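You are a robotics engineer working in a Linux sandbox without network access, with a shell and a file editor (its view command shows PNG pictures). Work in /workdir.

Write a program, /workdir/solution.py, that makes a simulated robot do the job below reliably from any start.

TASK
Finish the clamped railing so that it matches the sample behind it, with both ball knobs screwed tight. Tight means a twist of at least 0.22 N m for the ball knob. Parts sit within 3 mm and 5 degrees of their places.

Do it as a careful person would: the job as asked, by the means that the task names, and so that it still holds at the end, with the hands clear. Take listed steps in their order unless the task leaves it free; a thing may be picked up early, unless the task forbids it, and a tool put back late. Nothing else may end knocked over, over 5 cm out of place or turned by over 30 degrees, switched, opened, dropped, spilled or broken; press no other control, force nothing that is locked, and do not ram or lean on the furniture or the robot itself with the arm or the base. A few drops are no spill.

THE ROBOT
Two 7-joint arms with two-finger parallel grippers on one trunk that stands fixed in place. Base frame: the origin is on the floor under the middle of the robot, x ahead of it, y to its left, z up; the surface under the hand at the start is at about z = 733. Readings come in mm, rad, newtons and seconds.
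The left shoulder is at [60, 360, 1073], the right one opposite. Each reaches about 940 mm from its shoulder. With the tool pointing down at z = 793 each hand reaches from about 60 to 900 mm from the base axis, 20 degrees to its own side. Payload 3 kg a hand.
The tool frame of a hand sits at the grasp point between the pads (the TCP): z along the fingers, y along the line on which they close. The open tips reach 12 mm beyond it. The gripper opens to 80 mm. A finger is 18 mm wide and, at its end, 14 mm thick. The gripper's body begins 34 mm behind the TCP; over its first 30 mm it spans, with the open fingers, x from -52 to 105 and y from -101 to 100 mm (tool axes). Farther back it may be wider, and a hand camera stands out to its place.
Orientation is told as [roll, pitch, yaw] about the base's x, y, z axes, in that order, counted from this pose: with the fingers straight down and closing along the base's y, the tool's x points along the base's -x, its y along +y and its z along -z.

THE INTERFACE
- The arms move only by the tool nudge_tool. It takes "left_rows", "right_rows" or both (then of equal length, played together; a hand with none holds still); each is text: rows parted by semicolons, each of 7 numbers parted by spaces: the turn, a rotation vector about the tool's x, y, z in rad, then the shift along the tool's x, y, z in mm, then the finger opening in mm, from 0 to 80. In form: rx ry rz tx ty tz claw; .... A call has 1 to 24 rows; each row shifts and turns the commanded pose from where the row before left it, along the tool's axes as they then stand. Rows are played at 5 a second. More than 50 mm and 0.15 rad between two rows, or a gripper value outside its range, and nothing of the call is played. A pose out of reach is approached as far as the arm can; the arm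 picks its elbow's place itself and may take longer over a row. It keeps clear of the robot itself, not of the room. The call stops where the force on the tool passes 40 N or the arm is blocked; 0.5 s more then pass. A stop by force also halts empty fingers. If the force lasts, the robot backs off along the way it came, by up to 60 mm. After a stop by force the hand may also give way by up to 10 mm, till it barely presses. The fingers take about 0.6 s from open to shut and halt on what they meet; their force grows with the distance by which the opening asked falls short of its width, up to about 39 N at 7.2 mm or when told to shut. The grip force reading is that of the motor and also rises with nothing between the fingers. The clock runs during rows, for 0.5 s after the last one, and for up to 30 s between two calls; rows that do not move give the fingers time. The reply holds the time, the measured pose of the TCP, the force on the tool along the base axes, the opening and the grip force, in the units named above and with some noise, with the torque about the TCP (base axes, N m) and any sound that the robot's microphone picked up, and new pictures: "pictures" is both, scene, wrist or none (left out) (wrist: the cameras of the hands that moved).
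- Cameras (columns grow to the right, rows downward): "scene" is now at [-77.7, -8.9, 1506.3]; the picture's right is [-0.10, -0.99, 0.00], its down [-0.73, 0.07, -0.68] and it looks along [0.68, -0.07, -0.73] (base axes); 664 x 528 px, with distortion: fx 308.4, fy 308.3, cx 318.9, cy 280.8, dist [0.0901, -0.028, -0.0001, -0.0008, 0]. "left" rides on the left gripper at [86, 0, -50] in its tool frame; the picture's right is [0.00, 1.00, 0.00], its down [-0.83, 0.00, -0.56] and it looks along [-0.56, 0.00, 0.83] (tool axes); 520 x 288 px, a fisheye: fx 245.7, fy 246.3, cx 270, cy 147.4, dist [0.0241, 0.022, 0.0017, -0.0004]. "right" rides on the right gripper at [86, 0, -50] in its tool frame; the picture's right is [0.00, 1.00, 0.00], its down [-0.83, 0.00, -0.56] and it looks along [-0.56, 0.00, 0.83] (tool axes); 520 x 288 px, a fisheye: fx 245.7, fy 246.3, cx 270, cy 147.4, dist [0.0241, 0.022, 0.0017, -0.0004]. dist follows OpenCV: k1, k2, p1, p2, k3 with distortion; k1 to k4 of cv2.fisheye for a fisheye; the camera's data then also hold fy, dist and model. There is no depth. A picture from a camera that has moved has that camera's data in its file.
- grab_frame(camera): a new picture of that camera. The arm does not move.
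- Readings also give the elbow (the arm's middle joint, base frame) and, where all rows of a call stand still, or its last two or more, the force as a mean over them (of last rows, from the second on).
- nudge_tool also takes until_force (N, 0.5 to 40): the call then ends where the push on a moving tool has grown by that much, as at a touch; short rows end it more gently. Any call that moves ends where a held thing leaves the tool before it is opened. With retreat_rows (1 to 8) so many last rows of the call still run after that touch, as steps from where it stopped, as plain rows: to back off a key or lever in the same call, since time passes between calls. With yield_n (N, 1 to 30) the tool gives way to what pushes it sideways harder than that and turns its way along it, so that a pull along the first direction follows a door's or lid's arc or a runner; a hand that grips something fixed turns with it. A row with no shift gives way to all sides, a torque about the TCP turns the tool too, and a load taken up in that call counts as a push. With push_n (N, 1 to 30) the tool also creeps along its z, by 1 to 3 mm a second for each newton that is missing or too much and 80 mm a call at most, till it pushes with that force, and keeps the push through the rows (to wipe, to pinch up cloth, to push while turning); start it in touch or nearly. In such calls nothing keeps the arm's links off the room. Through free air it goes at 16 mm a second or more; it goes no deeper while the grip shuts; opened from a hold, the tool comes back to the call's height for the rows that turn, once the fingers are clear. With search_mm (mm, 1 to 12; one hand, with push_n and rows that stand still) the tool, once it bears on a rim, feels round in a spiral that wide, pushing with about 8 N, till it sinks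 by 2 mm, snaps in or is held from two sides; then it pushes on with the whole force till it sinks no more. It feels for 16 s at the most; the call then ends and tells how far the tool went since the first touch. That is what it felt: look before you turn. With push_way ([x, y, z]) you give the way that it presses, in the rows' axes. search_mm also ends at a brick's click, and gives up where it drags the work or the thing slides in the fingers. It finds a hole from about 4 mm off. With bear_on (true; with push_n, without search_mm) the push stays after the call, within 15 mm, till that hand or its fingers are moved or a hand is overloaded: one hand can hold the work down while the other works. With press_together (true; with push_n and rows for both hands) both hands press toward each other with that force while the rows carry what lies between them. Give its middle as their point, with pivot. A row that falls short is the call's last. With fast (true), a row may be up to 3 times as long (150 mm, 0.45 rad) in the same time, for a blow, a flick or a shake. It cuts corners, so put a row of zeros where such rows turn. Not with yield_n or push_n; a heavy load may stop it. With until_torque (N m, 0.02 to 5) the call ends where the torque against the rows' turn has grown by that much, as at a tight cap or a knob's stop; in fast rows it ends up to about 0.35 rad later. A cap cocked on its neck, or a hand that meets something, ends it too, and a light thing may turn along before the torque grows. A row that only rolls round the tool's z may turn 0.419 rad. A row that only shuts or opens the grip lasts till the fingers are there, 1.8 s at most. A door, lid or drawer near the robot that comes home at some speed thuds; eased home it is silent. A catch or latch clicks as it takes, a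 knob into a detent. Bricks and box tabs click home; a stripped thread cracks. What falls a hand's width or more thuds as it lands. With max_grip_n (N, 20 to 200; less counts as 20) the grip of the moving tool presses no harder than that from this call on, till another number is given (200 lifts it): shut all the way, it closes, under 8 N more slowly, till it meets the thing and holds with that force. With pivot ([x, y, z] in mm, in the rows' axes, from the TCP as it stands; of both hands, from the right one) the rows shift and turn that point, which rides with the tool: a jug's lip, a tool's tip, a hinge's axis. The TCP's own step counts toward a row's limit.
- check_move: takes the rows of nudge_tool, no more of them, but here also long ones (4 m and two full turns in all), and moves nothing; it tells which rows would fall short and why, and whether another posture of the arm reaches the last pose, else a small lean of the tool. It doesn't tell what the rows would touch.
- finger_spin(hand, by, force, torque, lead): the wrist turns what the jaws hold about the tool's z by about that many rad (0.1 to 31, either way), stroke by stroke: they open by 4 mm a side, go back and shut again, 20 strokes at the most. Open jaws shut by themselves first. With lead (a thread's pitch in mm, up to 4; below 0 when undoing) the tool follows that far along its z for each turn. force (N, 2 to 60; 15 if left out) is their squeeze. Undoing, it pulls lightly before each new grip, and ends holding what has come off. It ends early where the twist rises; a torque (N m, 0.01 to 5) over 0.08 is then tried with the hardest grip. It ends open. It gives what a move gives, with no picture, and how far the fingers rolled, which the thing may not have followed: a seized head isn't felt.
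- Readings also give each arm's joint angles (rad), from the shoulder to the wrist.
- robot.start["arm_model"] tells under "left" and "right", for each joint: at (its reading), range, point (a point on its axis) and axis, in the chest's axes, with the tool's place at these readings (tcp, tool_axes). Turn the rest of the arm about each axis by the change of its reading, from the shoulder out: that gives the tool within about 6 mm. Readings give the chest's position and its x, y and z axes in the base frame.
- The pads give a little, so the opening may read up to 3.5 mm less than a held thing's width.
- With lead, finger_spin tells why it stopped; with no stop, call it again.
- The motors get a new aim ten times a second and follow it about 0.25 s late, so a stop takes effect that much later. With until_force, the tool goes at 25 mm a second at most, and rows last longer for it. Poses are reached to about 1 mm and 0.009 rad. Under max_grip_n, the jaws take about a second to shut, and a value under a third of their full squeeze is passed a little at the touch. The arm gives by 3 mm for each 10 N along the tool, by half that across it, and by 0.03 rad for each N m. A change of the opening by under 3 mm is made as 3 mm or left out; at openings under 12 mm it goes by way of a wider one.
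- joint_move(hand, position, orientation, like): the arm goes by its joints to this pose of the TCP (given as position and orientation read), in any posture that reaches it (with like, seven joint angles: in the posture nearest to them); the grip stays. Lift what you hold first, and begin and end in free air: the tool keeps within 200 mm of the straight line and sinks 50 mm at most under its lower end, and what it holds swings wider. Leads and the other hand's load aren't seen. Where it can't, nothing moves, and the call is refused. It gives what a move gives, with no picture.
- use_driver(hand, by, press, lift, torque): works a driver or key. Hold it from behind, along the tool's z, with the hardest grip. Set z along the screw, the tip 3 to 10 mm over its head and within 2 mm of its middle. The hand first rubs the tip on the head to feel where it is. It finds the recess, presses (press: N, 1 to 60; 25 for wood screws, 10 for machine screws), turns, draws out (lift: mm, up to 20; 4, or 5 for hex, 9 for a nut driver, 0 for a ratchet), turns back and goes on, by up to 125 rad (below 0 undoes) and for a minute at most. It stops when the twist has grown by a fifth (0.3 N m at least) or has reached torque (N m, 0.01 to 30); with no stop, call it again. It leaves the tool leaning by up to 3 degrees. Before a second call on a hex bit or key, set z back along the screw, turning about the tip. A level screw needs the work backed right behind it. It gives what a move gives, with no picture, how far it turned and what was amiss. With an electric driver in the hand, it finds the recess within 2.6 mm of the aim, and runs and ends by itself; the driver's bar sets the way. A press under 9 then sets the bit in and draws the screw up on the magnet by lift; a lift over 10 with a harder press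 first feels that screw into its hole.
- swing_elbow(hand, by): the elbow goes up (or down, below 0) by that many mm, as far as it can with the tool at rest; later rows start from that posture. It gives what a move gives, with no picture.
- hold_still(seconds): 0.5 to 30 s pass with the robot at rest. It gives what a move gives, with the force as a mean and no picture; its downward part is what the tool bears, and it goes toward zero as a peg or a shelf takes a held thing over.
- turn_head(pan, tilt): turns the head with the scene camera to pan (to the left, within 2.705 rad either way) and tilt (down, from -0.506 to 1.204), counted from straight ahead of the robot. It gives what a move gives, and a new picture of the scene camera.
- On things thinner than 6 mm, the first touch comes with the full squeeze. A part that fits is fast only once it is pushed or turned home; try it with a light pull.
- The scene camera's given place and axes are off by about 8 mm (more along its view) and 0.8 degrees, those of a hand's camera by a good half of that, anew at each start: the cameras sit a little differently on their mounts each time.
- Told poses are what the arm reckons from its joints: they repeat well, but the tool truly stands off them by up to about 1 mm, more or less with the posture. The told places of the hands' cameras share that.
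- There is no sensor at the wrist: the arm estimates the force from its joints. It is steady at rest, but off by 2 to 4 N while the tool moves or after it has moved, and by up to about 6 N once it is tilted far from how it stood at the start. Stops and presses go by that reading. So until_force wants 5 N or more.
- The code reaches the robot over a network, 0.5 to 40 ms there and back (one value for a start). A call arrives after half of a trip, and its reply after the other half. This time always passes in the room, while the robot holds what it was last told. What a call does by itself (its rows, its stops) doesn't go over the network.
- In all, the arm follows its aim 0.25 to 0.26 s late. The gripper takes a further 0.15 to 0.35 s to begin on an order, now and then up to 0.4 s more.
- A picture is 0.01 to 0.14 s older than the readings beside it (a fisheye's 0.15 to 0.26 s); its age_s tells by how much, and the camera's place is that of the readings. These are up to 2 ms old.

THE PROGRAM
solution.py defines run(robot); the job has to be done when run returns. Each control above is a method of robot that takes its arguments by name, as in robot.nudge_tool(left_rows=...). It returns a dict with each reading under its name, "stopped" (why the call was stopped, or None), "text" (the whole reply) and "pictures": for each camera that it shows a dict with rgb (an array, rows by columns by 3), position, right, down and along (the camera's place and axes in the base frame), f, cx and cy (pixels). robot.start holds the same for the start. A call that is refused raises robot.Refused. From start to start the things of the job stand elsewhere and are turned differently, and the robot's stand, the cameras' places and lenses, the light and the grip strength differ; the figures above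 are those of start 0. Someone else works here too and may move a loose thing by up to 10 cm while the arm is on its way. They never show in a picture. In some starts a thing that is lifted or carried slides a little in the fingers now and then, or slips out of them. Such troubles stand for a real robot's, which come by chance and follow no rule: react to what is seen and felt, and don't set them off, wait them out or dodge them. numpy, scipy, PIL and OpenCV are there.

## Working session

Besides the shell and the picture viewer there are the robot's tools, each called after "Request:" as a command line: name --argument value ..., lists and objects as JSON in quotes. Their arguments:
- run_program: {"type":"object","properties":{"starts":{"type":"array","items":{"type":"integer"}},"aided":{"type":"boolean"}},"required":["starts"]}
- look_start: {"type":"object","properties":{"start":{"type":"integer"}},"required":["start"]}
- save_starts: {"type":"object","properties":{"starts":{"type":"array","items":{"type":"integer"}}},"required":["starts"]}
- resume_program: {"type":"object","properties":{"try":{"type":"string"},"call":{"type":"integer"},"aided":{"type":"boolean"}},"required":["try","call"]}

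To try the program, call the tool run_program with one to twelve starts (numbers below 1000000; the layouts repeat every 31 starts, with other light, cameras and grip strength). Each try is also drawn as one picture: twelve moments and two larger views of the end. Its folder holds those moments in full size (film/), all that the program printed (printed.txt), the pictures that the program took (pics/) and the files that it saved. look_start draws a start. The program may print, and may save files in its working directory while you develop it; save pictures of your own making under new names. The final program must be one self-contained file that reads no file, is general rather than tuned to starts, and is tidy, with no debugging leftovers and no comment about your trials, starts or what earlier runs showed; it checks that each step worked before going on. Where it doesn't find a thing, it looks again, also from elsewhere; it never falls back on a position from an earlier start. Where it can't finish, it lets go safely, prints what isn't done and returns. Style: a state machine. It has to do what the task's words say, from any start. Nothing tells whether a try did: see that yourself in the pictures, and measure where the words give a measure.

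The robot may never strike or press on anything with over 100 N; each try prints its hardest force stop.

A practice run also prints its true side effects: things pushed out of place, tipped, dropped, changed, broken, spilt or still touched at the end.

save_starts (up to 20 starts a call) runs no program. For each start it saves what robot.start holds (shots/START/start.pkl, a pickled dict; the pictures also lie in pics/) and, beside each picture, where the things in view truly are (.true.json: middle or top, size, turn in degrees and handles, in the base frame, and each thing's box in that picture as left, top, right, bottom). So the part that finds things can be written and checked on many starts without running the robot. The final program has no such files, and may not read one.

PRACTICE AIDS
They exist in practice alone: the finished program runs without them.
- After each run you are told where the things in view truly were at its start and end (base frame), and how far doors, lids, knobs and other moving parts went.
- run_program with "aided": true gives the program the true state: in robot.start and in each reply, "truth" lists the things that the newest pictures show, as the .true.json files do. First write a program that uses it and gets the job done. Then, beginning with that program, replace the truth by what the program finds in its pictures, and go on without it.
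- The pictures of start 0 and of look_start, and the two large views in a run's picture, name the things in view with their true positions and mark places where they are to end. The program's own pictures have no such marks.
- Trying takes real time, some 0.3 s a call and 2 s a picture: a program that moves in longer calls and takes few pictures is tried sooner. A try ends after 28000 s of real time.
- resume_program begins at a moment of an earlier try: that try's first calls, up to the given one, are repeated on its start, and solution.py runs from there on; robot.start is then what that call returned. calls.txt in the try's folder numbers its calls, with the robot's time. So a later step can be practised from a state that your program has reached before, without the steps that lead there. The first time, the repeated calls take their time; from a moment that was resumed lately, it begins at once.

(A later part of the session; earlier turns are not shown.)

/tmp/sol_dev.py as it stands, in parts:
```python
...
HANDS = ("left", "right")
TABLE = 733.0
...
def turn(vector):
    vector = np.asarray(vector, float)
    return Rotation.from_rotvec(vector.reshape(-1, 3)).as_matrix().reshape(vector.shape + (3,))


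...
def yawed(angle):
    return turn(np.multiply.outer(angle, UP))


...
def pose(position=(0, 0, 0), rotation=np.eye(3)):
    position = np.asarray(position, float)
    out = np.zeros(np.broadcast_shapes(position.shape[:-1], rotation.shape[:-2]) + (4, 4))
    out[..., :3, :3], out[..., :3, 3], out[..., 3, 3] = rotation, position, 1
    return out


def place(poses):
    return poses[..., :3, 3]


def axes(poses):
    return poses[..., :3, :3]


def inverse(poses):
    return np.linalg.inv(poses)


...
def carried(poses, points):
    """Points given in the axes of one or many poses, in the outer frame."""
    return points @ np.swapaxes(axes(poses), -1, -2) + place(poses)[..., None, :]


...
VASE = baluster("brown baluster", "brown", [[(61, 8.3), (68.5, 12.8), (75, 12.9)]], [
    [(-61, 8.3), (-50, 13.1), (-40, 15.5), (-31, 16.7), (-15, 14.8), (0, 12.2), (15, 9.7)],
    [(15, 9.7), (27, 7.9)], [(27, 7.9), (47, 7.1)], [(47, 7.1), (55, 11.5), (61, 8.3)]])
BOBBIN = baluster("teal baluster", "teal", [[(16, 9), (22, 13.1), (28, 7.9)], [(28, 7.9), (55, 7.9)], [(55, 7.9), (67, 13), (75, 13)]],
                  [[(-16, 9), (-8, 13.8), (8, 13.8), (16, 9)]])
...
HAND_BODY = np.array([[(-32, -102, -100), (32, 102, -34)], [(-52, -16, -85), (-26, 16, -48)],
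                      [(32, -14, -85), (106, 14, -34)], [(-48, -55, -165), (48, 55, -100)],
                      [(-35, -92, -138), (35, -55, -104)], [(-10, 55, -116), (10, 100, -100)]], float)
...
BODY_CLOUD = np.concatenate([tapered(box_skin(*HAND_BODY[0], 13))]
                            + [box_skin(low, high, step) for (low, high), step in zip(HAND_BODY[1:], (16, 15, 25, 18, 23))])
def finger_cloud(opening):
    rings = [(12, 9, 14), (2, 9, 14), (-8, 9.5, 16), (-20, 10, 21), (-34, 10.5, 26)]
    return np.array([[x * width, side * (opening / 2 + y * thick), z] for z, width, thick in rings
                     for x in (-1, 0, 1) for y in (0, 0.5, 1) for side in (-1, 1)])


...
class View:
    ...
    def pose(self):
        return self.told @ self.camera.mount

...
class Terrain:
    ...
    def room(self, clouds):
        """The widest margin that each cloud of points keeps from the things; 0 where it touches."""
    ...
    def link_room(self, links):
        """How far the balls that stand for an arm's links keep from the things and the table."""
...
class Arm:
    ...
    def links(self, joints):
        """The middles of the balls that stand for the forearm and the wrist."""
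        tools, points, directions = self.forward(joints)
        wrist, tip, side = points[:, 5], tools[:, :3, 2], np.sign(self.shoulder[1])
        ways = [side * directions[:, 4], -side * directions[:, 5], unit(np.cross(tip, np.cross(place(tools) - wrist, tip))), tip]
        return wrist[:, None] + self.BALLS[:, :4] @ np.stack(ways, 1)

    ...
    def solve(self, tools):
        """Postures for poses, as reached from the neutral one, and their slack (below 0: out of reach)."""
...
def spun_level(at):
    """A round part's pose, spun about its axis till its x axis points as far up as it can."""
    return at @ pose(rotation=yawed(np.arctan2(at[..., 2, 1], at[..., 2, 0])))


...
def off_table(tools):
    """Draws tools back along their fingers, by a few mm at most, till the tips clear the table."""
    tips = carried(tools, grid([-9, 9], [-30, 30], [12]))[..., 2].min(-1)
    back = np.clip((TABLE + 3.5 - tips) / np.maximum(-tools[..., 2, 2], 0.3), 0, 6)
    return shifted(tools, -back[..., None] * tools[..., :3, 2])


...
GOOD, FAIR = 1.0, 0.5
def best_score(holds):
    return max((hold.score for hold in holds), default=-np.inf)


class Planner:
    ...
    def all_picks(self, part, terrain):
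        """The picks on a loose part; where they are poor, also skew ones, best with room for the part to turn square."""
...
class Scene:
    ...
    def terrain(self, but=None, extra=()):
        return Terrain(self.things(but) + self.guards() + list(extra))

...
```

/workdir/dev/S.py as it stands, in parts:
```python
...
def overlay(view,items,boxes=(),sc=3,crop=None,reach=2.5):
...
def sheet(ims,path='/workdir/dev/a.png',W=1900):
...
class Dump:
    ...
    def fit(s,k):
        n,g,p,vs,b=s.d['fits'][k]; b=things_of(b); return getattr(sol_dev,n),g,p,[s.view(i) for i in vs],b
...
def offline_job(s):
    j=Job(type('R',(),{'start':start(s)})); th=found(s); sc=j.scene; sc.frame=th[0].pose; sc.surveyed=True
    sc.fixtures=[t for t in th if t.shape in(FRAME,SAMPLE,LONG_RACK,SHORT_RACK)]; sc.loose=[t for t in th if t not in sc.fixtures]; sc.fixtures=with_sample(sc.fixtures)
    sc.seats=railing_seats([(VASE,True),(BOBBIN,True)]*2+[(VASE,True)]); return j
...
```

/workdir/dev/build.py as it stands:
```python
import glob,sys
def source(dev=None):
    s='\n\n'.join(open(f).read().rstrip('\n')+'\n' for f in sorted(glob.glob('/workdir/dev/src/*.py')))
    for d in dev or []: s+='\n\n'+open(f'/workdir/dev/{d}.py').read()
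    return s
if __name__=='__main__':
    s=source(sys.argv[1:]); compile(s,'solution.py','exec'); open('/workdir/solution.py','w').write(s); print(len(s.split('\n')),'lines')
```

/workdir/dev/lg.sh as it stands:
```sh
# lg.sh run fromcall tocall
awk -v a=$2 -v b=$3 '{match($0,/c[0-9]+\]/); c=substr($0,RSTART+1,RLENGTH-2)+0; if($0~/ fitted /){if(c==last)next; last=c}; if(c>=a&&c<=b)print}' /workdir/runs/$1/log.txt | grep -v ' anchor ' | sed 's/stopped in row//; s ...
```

```bash
cd /workdir/dev; export OMP_NUM_THREADS=1 OPENBLAS_NUM_THREADS=1; cat > t52.py <<'EOF'
from S import *
rng=np.random.default_rng(0)
def search(j,part,ter,lo,hi,B=12):
    P=j.planner; out=[]
    for b in range(B):
        N=5000; al=rng.uniform(-80,80,N); pi=rng.uniform(-.6,.6,N); ti=rng.uniform(-.55,.55,N); bk=rng.uniform(2,7,N); sk=np.radians(rng.uniform(lo,hi,N))*rng.choice([-1,1],N); fl=rng.integers(0,2,N)*np.pi
        z=0*al
        T=spun_level(part.pose)@pose(np.stack([z,z,al],1),yawed(ti)@turn(np.stack([sk,z,z],1))@turn(np.stack([z,-np.pi/2-pi,z],1))@yawed(np.pi+fl))@pose(np.stack([z,z,-bk],1))
        T=off_table(T)
        Bc=carried(T,BODY_CLOUD[::2]); k=np.flatnonzero(np.minimum(ter.room(Bc),Bc[...,2].min(1)-TABLE)>=2.5)
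        pts=carried(inverse(T[k])@part.pose,VASE.edges[:,0]); m=(np.abs(pts[...,0])<10.5)&(pts[...,2]<12); hi_=np.where(m,pts[...,1],-99).max(1); lo_=np.where(m,pts[...,1],99).min(1)
        T[k]=T[k]@pose(np.stack([0*hi_,(hi_+lo_)/2,0*hi_],1)); w=(hi_-lo_)/2; gap=3/np.cos(sk[k])
        F=finger_cloud(0)[None]+np.sign(finger_cloud(1)[:,1])[None,:,None]*(w+gap)[:,None,None]*np.array([0,1,0])
        Fw=F@np.swapaxes(axes(T[k]),1,2)+place(T[k])[:,None]; fr=np.minimum(ter.room(Fw),2*(Fw[...,2].min(1)-TABLE))
        Bc=carried(T[k],BODY_CLOUD); br=np.minimum(ter.room(Bc),Bc[...,2].min(1)-TABLE)
        ok=(fr>=2.5)&(br>=2.5)&(w+gap<=40)&(w>5)&np.array([not((p>HAND_BODY[:,:1]-2)&(p<HAND_BODY[:,1:]+2)).all(-1).any() for p in pts],bool)
        k,fr,br,w=k[ok],fr[ok],br[ok],w[ok]
        if not len(k): continue
        for h in HANDS:
            arm=P.arms[h]; q,sl=arm.solve(T[k]); lr=ter.link_room(arm.links(q))
            for i,f_,b_,w_,s_,l_ in zip(k,fr,br,w,sl,lr):
                if s_>0.05 and l_>12: out.append((min(f_,b_,l_/2,7)-abs(sk[i])*3-abs(ti[i])-abs(pi[i]),f'{h[0]} along {al[i]:.0f} pitch {np.degrees(pi[i]):.0f} tilt {np.degrees(ti[i]):.0f} back {bk[i]:.0f} skew {np.degrees(sk[i]):.0f} flip {fl[i]:.0f} w {2*w_:.0f} fing {f_:.1f} body {b_:.1f} slack {s_:.2f} link {l_:.0f}'))
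    return sorted(out,reverse=True)
for s in map(int,sys.argv[1:]):
    j=offline_job(s); sc=j.scene; all_=list(sc.loose)
    for part in [p for p in all_ if p.shape is VASE]:
        sc.loose=[p for p in all_ if p is part or p.shape is BOBBIN]; ter=sc.terrain(part); sco=best_score(j.planner.all_picks(part,ter))
        if sco>FAIR: continue
        out=search(j,part,ter,30,68); print(s,place(part.pose),f'now {sco:.1f}',len(out),flush=True)
        for o in out[:4]: print('    ',o[1],flush=True)
EOF
(timeout 560 python3 t52.py 0 3 4 12 13 16 >/tmp/o3 2>&1 &); timeout 560 python3 t52.py 25 27 1 19 21 28 8 20; cat /tmp/o3
```

```text
25 [855.2  -21.93 748.61] now -inf 2
     r along 74 pitch 29 tilt -25 back 5 skew -61 flip 3 w 43 fing 2.5 body 7.0 slack 0.05 link 60
     r along 74 pitch 33 tilt -26 back 6 skew -65 flip 3 w 47 fing 2.5 body 4.0 slack 0.23 link 68
27 [810.2   18.57 748.37] now -inf 6
     l along -38 pitch -2 tilt 3 back 6 skew 50 flip 0 w 64 fing 2.5 body 2.5 slack 0.10 link 34
     l along -16 pitch -10 tilt 1 back 7 skew 50 flip 0 w 60 fing 2.5 body 2.5 slack 0.25 link 34
     l along -28 pitch -6 tilt 3 back 2 skew 56 flip 0 w 66 fing 2.5 body 2.5 slack 0.24 link 35
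     l along -27 pitch 1 tilt 9 back 4 skew 56 flip 0 w 66 fing 2.5 body 4.0 slack 0.08 link 48
1 [799.44 -90.37 748.64] now -1.6 55
     r along -20 pitch -5 tilt 12 back 7 skew -42 flip 3 w 51 fing 9.6 body 7.0 slack 0.23 link 25
     r along -24 pitch -1 tilt 6 back 5 skew -50 flip 3 w 58 fing 14.1 body 7.0 slack 0.18 link 17
     r along -24 pitch -1 tilt 7 back 7 skew -51 flip 3 w 58 fing 17.1 body 7.0 slack 0.20 link 20
     r along -2 pitch -9 tilt 11 back 6 skew -46 flip 3 w 56 fing 6.9 body 7.0 slack 0.22 link 21
19 [795.46  25.22 748.84] now 0.2 1068
     l along 41 pitch 11 tilt 4 back 6 skew -30 flip 3 w 32 fing 7.0 body 7.0 slack 0.65 link 15
     l along 55 pitch 22 tilt 3 back 7 skew -33 flip 0 w 37 fing 7.0 body 12.0 slack 0.23 link 33
     l along 62 pitch 4 tilt 3 back 3 skew -38 flip 3 w 34 fing 6.9 body 12.0 slack 0.69 link 16
     l along 59 pitch 6 tilt 10 back 3 skew -32 flip 3 w 33 fing 6.7 body 12.0 slack 0.67 link 25
21 [ 816.88 -222.04  749.33] now 0.3 80
     r along 79 pitch -21 tilt -9 back 7 skew -34 flip 0 w 29 fing 7.8 body 8.3 slack 0.33 link 14
     r along 73 pitch -15 tilt -16 back 7 skew -32 flip 3 w 31 fing 7.4 body 7.0 slack 0.43 link 12
     r along 17 pitch -18 tilt 14 back 6 skew 30 flip 3 w 35 fing 6.2 body 12.0 slack 0.13 link 12
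     r along 13 pitch -8 tilt -10 back 6 skew -35 flip 0 w 40 fing 5.9 body 7.0 slack 0.16 link 13
28 [640.47   4.35 749.46] now -0.0 10
     l along 75 pitch 30 tilt 14 back 5 skew -55 flip 0 w 38 fing 4.0 body 7.0 slack 0.73 link 80
     r along 77 pitch 25 tilt 15 back 6 skew -52 flip 0 w 36 fing 3.6 body 4.0 slack 0.07 link 69
     l along 77 pitch 25 tilt 15 back 6 skew -52 flip 0 w 36 fing 3.6 body 4.0 slack 0.75 link 88
     r along 79 pitch 30 tilt 3 back 5 skew -68 flip 0 w 54 fing 4.0 body 12.0 slack 0.25 link 81
8 [848.42 -31.61 748.9 ] now -0.2 246
     l along -75 pitch -12 tilt -2 back 5 skew -33 flip 0 w 31 fing 7.0 body 7.0 slack 0.24 link 36
     l along -79 pitch -9 tilt -2 back 3 skew -34 flip 0 w 27 fing 7.0 body 7.0 slack 0.21 link 34
     l along -66 pitch -17 tilt -2 back 5 skew -33 flip 0 w 39 fing 7.0 body 7.0 slack 0.30 link 38
     l along -68 pitch -14 tilt -1 back 4 skew -36 flip 0 w 41 fing 7.0 body 7.0 slack 0.18 link 31
20 [810.22 -12.67 747.58] now 0.0 135
     r along -72 pitch -21 tilt 1 back 3 skew -30 flip 0 w 34 fing 10.6 body 7.0 slack 0.32 link 43
     r along -72 pitch -22 tilt 6 back 6 skew -30 flip 0 w 34 fing 12.0 body 7.0 slack 0.14 link 48
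     r along -77 pitch -18 tilt 5 back 7 skew -32 flip 0 w 28 fing 12.0 body 7.0 slack 0.12 link 45
     r along -77 pitch -2 tilt -5 back 3 skew -38 flip 0 w 33 fing 8.9 body 7.0 slack 0.15 link 14
0 [792.55  27.26 748.52] now 0.4 472
     r along -46 pitch -12 tilt 1 back 6 skew -30 flip 0 w 42 fing 19.5 body 7.0 slack 0.07 link 20
     r along -71 pitch -2 tilt -9 back 6 skew 32 flip 3 w 34 fing 17.1 body 7.0 slack 0.13 link 18
     r along -52 pitch -21 tilt -1 back 6 skew -31 flip 0 w 47 fing 16.1 body 7.0 slack 0.36 link 41
     r along -56 pitch -9 tilt -4 back 4 skew -34 flip 0 w 48 fing 9.8 body 7.0 slack 0.27 link 20
3 [694.62 -42.4  748.36] now -inf 4
     r along -80 pitch 9 tilt -12 back 7 skew -62 flip 0 w 65 fing 2.5 body 20.0 slack 0.89 link 59
     l along -80 pitch 9 tilt -12 back 7 skew -62 flip 0 w 65 fing 2.5 body 20.0 slack 0.57 link 59
     r along -79 pitch -29 tilt 23 back 5 skew -62 flip 0 w 65 fing 2.5 body 7.0 slack 0.92 link 101
     l along -79 pitch -29 tilt 23 back 5 skew -62 flip 0 w 65 fing 2.5 body 7.0 slack 0.21 link 101
4 [735.98 -25.94 749.4 ] now -inf 0
12 [795.34  56.05 747.74] now -1.2 42
     l along -78 pitch 14 tilt -2 back 2 skew 48 flip 0 w 42 fing 7.0 body 7.0 slack 0.17 link 16
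     r along -74 pitch 10 tilt -8 back 3 skew 56 flip 0 w 60 fing 7.0 body 7.0 slack 0.09 link 49
     l along -74 pitch 10 tilt -8 back 3 skew 56 flip 0 w 60 fing 7.0 body 7.0 slack 0.27 link 19
     l along -72 pitch 6 tilt -6 back 6 skew 58 flip 0 w 64 fing 7.0 body 12.0 slack 0.09 link 18
13 [829.    71.28 748.31] now 0.4 64
     r along 24 pitch 19 tilt -8 back 5 skew 30 flip 0 w 32 fing 5.9 body 7.0 slack 0.06 link 22
     l along 24 pitch 19 tilt -8 back 5 skew 30 flip 0 w 32 fing 5.9 body 7.0 slack 0.08 link 22
     l along 29 pitch 12 tilt -19 back 6 skew -31 flip 3 w 31 fing 5.8 body 7.0 slack 0.16 link 13
     l along 53 pitch 11 tilt -4 back 3 skew 54 flip 0 w 54 fing 6.7 body 7.0 slack 0.23 link 18
13 [644.44 -75.31 748.89] now -inf 0
```

```bash
cd /workdir; bash dev/lg.sh 025_start1 40 190 190 | grep -v "confirm" | head -64; echo; bash dev/lg.sh 025_start8 100 150 190 | head -40
```

```text
[81s c40] cpu 16
[81s c40] SHOVE brown baluster [799.5 -90.2 749.2] r(-31,-14,t2)o0s1.6 ELBOW (array([-5.3, 16.1, 0. ]), array([ 0. , 13.4, 0. ]))
[121s c42] elbow [0.16, 1.02, 0.37, 1.1, -0.55, 0.87, 0.85] -> [0.23, 1.0, 0.24, 1.11, -0.41, 0.84, 0.8] pred [0.4, 0.98, -0.02, 1.12, -0.14, 0.81, 0.68] [0. 0. 0.2]
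[121s c43] fit#1 refit VASE [20] sup 0.95 n 134 err 0.3 moved [-0.6 0.6 -0.1] 1.3
[125s c45] fit#2 refit VASE [20, 21] sup 0.95 n 266 err 0.2 moved [-0.1 -0.3 -0.4] 0.8
[128s c47] glide [820.1 -65.9 786.2] at [819.9 -66. 786.5] F [-0.4 0.5 0.3]
[130s c48] glide [820.1 -65.9 774.2] at [821.1 -66. 779.8] F [ 1.1 -0.9 6.3]
[130s c48] SETBACK the fingertips did not find the top of the brown baluster
[130s c48] BACK_OFF
[140s c52] SURVEY
[176s c70] CHOOSE
[176s c71] cpu 16
[176s c71] SHOVE brown baluster [800.7 -90.8 748.8] r(-31,-14,t2)o0s0.8 ELBOW (array([-10.8, 5.3, 0. ]), array([-5.4, 2.6, 0. ]))
[207s c73] elbow [0.16, 1.02, 0.36, 1.1, -0.54, 0.87, 0.84] -> [0.24, 1.0, 0.23, 1.1, -0.4, 0.84, 0.78] pred [0.4, 0.99, -0.02, 1.12, -0.13, 0.81, 0.67] [ 0.7 -0.6 0.7]
[207s c74] fit#3 refit VASE [30] sup 0.95 n 137 err 0.3 moved [-1. 0.6 -0.1] 2.0
[210s c76] fit#4 refit VASE [30, 31] sup 0.93 n 265 err 0.2 moved [ 0. 0. -0.2] 0.7
[213s c78] glide [821. -65.9 785.7] at [821.3 -66. 785.8] F [ 0.6 1. -0.6]
[216s c79] right {'until_force': 8} -> 10: FORCE [822.7 -66.3 780. ] F [-0.4 0.2 1.2] w 0.0 
[216s c79] glide [821. -65.9 773.7] at [822.7 -66.3 780. ] F [-0.4 0.2 1.2]
[219s c81] glide [813.2 -60.3 788.3] at [812.3 -60.2 784.1] F [-0.8 1.1 -0.4]
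[224s c83] fit#5 refit VASE [32] sup 0.98 n 139 err 0.3 moved [ 1.6 -0.9 -0. ] 4.5
[224s c83] CHOOSE
[230s c86] cpu 17
[230s c86] SHOVE brown baluster [796.7 -88.9 748.5] r(-31,-14,t2)o0s0.8 (array([-11. , 4.9, 0. ]), array([-5.5, 2.5, 0. ]))
[252s c88] fit#6 refit VASE [34] sup 0.98 n 142 err 0.3 moved [ 0.2 0.7 -0.1] 0.8
[256s c90] fit#7 refit VASE [34, 35] sup 0.97 n 273 err 0.2 moved [ 0. -0.4 -0.1] 0.5
[259s c92] glide [817.5 -63.6 785.5] at [817.7 -64.4 785.5] F [ 0.5 -0.5 1.2]
[262s c93] glide [817.5 -63.6 773.5] at [819.1 -64.1 779.5] F [ 1.1 -0.5 7.7]
[262s c93] SETBACK the fingertips did not find the top of the brown baluster
[262s c93] BACK_OFF
[271s c97] SURVEY
[307s c115] CHOOSE
[307s c116] cpu 19
[307s c116] SHOVE brown baluster [797.3 -89. 748.8] r(-31,-14,t2)o0s-0.9 ELBOW (array([-15.9, -6. , 0. ]), array([-10.4, -8.5, 0. ]))
[339s c118] elbow [0.15, 1.01, 0.38, 1.13, -0.54, 0.85, 0.81] -> [0.24, 0.98, 0.23, 1.14, -0.39, 0.82, 0.75] pred [0.4, 0.97, -0.02, 1.15, -0.12, 0.79, 0.63] [ 0.1 -0.4 0. ]
[339s c119] fit#8 refit VASE [44] sup 0.95 n 142 err 0.4 moved [-0.3 0.6 -0.1] 1.2
[342s c121] fit#9 refit VASE [44, 45] sup 0.93 n 261 err 0.2 moved [ 0.1 -0.2 0.1] 0.3
[345s c123] glide [817.5 -63.6 785.9] at [817.2 -62.9 786.2] F [0. 0.7 1. ]
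[348s c124] right {'until_force': 8} -> 11: FORCE [818.7 -63.5 779.9] F [ 0.6 -0.3 1.3] w 0.0 
[348s c124] glide [817.5 -63.6 773.9] at [818.7 -63.5 779.9] F [ 0.6 -0.3 1.3]
[350s c125] right {'until_force': 20} -> 6: the arm was blocked (hand on something outside) [814. -68.4 780.4] F [0.4 0.1 0.5] w 0.0 
[351s c126] glide [814. -68.4 788.4] at [813.9 -69.1 788.3] F [ 0.4 -0.5 0.2]
[356s c128] fit#10 refit VASE [46] sup 0.95 n 140 err 0.4 moved [ 1.5 0.4 -0.1] 2.2
[356s c128] CHOOSE
[362s c131] cpu 17
[362s c131] SHOVE brown baluster [794.7 -91.2 748.6] r(-31,0,t2)o0s0.1 (array([-11. , 4.8, 0. ]), array([-5.5, 2.4, 0. ]))
[385s c133] fit#11 refit VASE [48] sup 0.97 n 119 err 0.4 moved [ 0.2 -0.4 -0. ] 1.1
[388s c135] fit#12 refit VASE [48, 49] sup 0.93 n 226 err 0.3 moved [-0.3 0.3 -0.3] 0.8
[391s c137] glide [809.3 -65.5 783.9] at [809.4 -65.7 784. ] F [0.6 1. 0.2]
[394s c138] right {'until_force': 8} -> 9: FORCE [810.1 -64.9 778.4] F [0.4 0.4 1.5] w 0.0 
[394s c138] glide [809.3 -65.5 771.9] at [810.1 -64.9 778.4] F [0.4 0.4 1.5]
[397s c140] glide [800.8 -60. 786.4] at [799.7 -60.2 784.2] F [0.7 0.4 0.5]
[401s c142] fit#13 refit VASE [50] sup 0.92 n 118 err 0.3 moved [-1.1 0.3 -0.1] 2.7
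[401s c142] CHOOSE
[409s c146] SHOVE brown baluster [789.2 -89.2 748.3] r(-31,0,t2)o0s0.7 (array([-21.8, 10.1, 0. ]), array([-10.9, 5. , 0. ]))
[428s c148] fit#14 refit VASE [52] sup 0.91 n 115 err 0.3 moved [0.9 0. 0. ] 1.2
[432s c150] fit#15 refit VASE [52, 53] sup 0.92 n 230 err 0.3 moved [-0.6 0.1 -0.2] 0.9
[435s c152] glide [807.3 -64.6 783.5] at [806. -64. 783.1] F [ 1.2 1.3 -0.4]
[438s c153] right {'until_force': 8} -> 9: FORCE [807.5 -64.2 778.4] F [0.5 0.2 0.7] w 0.0 
[438s c153] glide [807.3 -64.6 771.5] at [807.5 -64.2 778.4] F [0.5 0.2 0.7]
[442s c155] glide [786.1 -53.7 786.8] at [785. -54.4 784.1] F [ 0.6 1.2 -0.4]
[446s c157] fit#16 refit VASE [54] sup 0.96 n 125 err 0.4 moved [-15.4 6.5 -0. ] 18.3
[446s c157] CHOOSE
[452s c160] PICK brown baluster [764.4 -78. 748. ] r(-31,0,t-6)o38s0.6 

[251s c100] LAY_DOWN brown baluster [820.6 -62.2 848.6] l(-71,-15,t-0,k-32)o51s2.2 
[251s c101] fit#50 fitted VASE [35] sup 0.57 n 12 err 3.3 moved [-0.1 10.1 -2.2] 21.7
[257s c103] lower -> -2.9
[264s c107] fit#87 refit VASE [36] sup 0.05 n 7 err 2.2 moved [ 1.9 -0.6 -0. ] 2.0
[264s c107] SETBACK the brown baluster did not stay where it was laid
[264s c107] BACK_OFF
[272s c111] SURVEY
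[309s c130] CHOOSE
[309s c131] PICK brown baluster [679.5 98.1 756.6] l(71,45,t0)o40s1.0 seat 
[323s c134] fit#88 refit VASE [45] sup 0.94 n 145 err 0.3 moved [-0.1 -0. -0.1] 0.4
[326s c136] fit#89 refit VASE [45, 46] sup 0.88 n 251 err 0.3 moved [-0. -0.1 0. ] 0.5
[336s c142] fit#90 fitted VASE [47] sup 0.92 n 80 err 0.5 moved [ 0. 0. -0.6] 1.0
[336s c142] CARRY
[346s c144] FIT brown baluster [678.7 97.6 851. ] l(71,45,t-0)o40s1.7 seat 
[350s c147] fit#93 fitted VASE [48, 49] sup 0.96 n 160 err 0.4 moved [-1.1 0. -0.2] 1.4
[354s c149] lower -> -0.2
[354s c149] RELEASE
```

```bash
cd /workdir; bash dev/lg.sh 025_start8 86 104 170; grep -n "c9[0-9]\]" runs/025_start8/log.txt | grep fitted | head -8 | cut -c1-140; cd dev; cat t19.py; python3 - <<'EOF'
from S import *
D=Dump('025_start8')
ks=[k for k in range(len(D.d['fits'])) if D.d['fits'][k][3] in ([34],[35],[36])]; print(ks[:3],ks[-3:])
ims=[]
for k in (ks[0],50,87):
    sh,g,p,vs,b=D.fit(k); ims+=[overlay(v,[(sh,g)],b,sc=1.8) for v in vs]
sheet(ims)
EOF
```

```text
[215s c88] PICK brown baluster [848.4 -31.5 749. ] l(-71,-15,t-1,k-32)o52s-0.2 
[225s c90] fit#11 refit VASE [32] sup 0.84 n 119 err 0.5 moved [ 0.6 -0.2 -0. ] 0.7
[229s c92] fit#12 refit VASE [32, 33] sup 0.79 n 165 err 0.4 moved [ 0.1 -0.4 0.1] 0.7
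[239s c98] fit#13 fitted VASE [34] sup 0.71 n 10 err 3.9 moved [-1.6 -1.6 5. ] 11.2
[239s c98] CARRY
[251s c100] LAY_DOWN brown baluster [820.6 -62.2 848.6] l(-71,-15,t-0,k-32)o51s2.2 
[251s c101] fit#50 fitted VASE [35] sup 0.57 n 12 err 3.3 moved [-0.1 10.1 -2.2] 21.7
[257s c103] lower -> -2.9
29:[239s c98]       fit#13 fitted VASE [34] sup 0.71 n 10 err 3.9 moved [-1.6 -1.6  5. ] 11.2
30:[239s c98]       fit#14 fitted VASE [34] sup 0.65 n 15 err 2.0 moved [-5.9 -3.5 -3.9] 14.6
31:[239s c98]       fit#15 fitted VASE [34] sup 0.56 n 10 err 5.2 moved [ 4.1  2.1 -0.3] 11.1
32:[239s c98]       fit#16 fitted VASE [34] sup 0.68 n 17 err 2.0 moved [ 7.  -1.8 -3.1] 18.7
33:[239s c98]       fit#17 fitted VASE [34] sup 0.76 n 13 err 3.7 moved [-0.4 -4.5  0.9] 8.3
34:[239s c98]       fit#18 fitted VASE [34] sup 0.83 n 10 err 4.3 moved [ 0.2 -0.3  0.3] 1.3
35:[239s c98]       fit#19 fitted VASE [34] sup 0.45 n 10 err 1.4 moved [-1.8  0.8 -6.8] 15.1
36:[239s c98]       fit#20 fitted VASE [34] sup 0.71 n 10 err 4.7 moved [-1.2 -2.3  0.3] 5.8
from S import *
# usage: t19.py scale run:fit[g] ...
ims=[]; Ds={}
for a in sys.argv[2:]:
    r,ks=a.split(':'); D=Dump(r)
    for k in ks.split(','):
        if k[0]=='v': ims.append(overlay(D.view(int(k[1:])),[],sc=float(sys.argv[1]))); continue
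        sh,g,p,vs,b=D.fit(int(k.rstrip('gl')))
        for v in (vs[-1:] if 'l' in k else vs):
            im=overlay(v,[(sh,g if 'g' in k else p)],b,sc=float(sys.argv[1])); cv2.putText(im,f'{r} {k}',(5,18),0,.6,(255,255,0),2); ims.append(im)
sheet(ims)
[13, 14, 15] [85, 86, 87]
```

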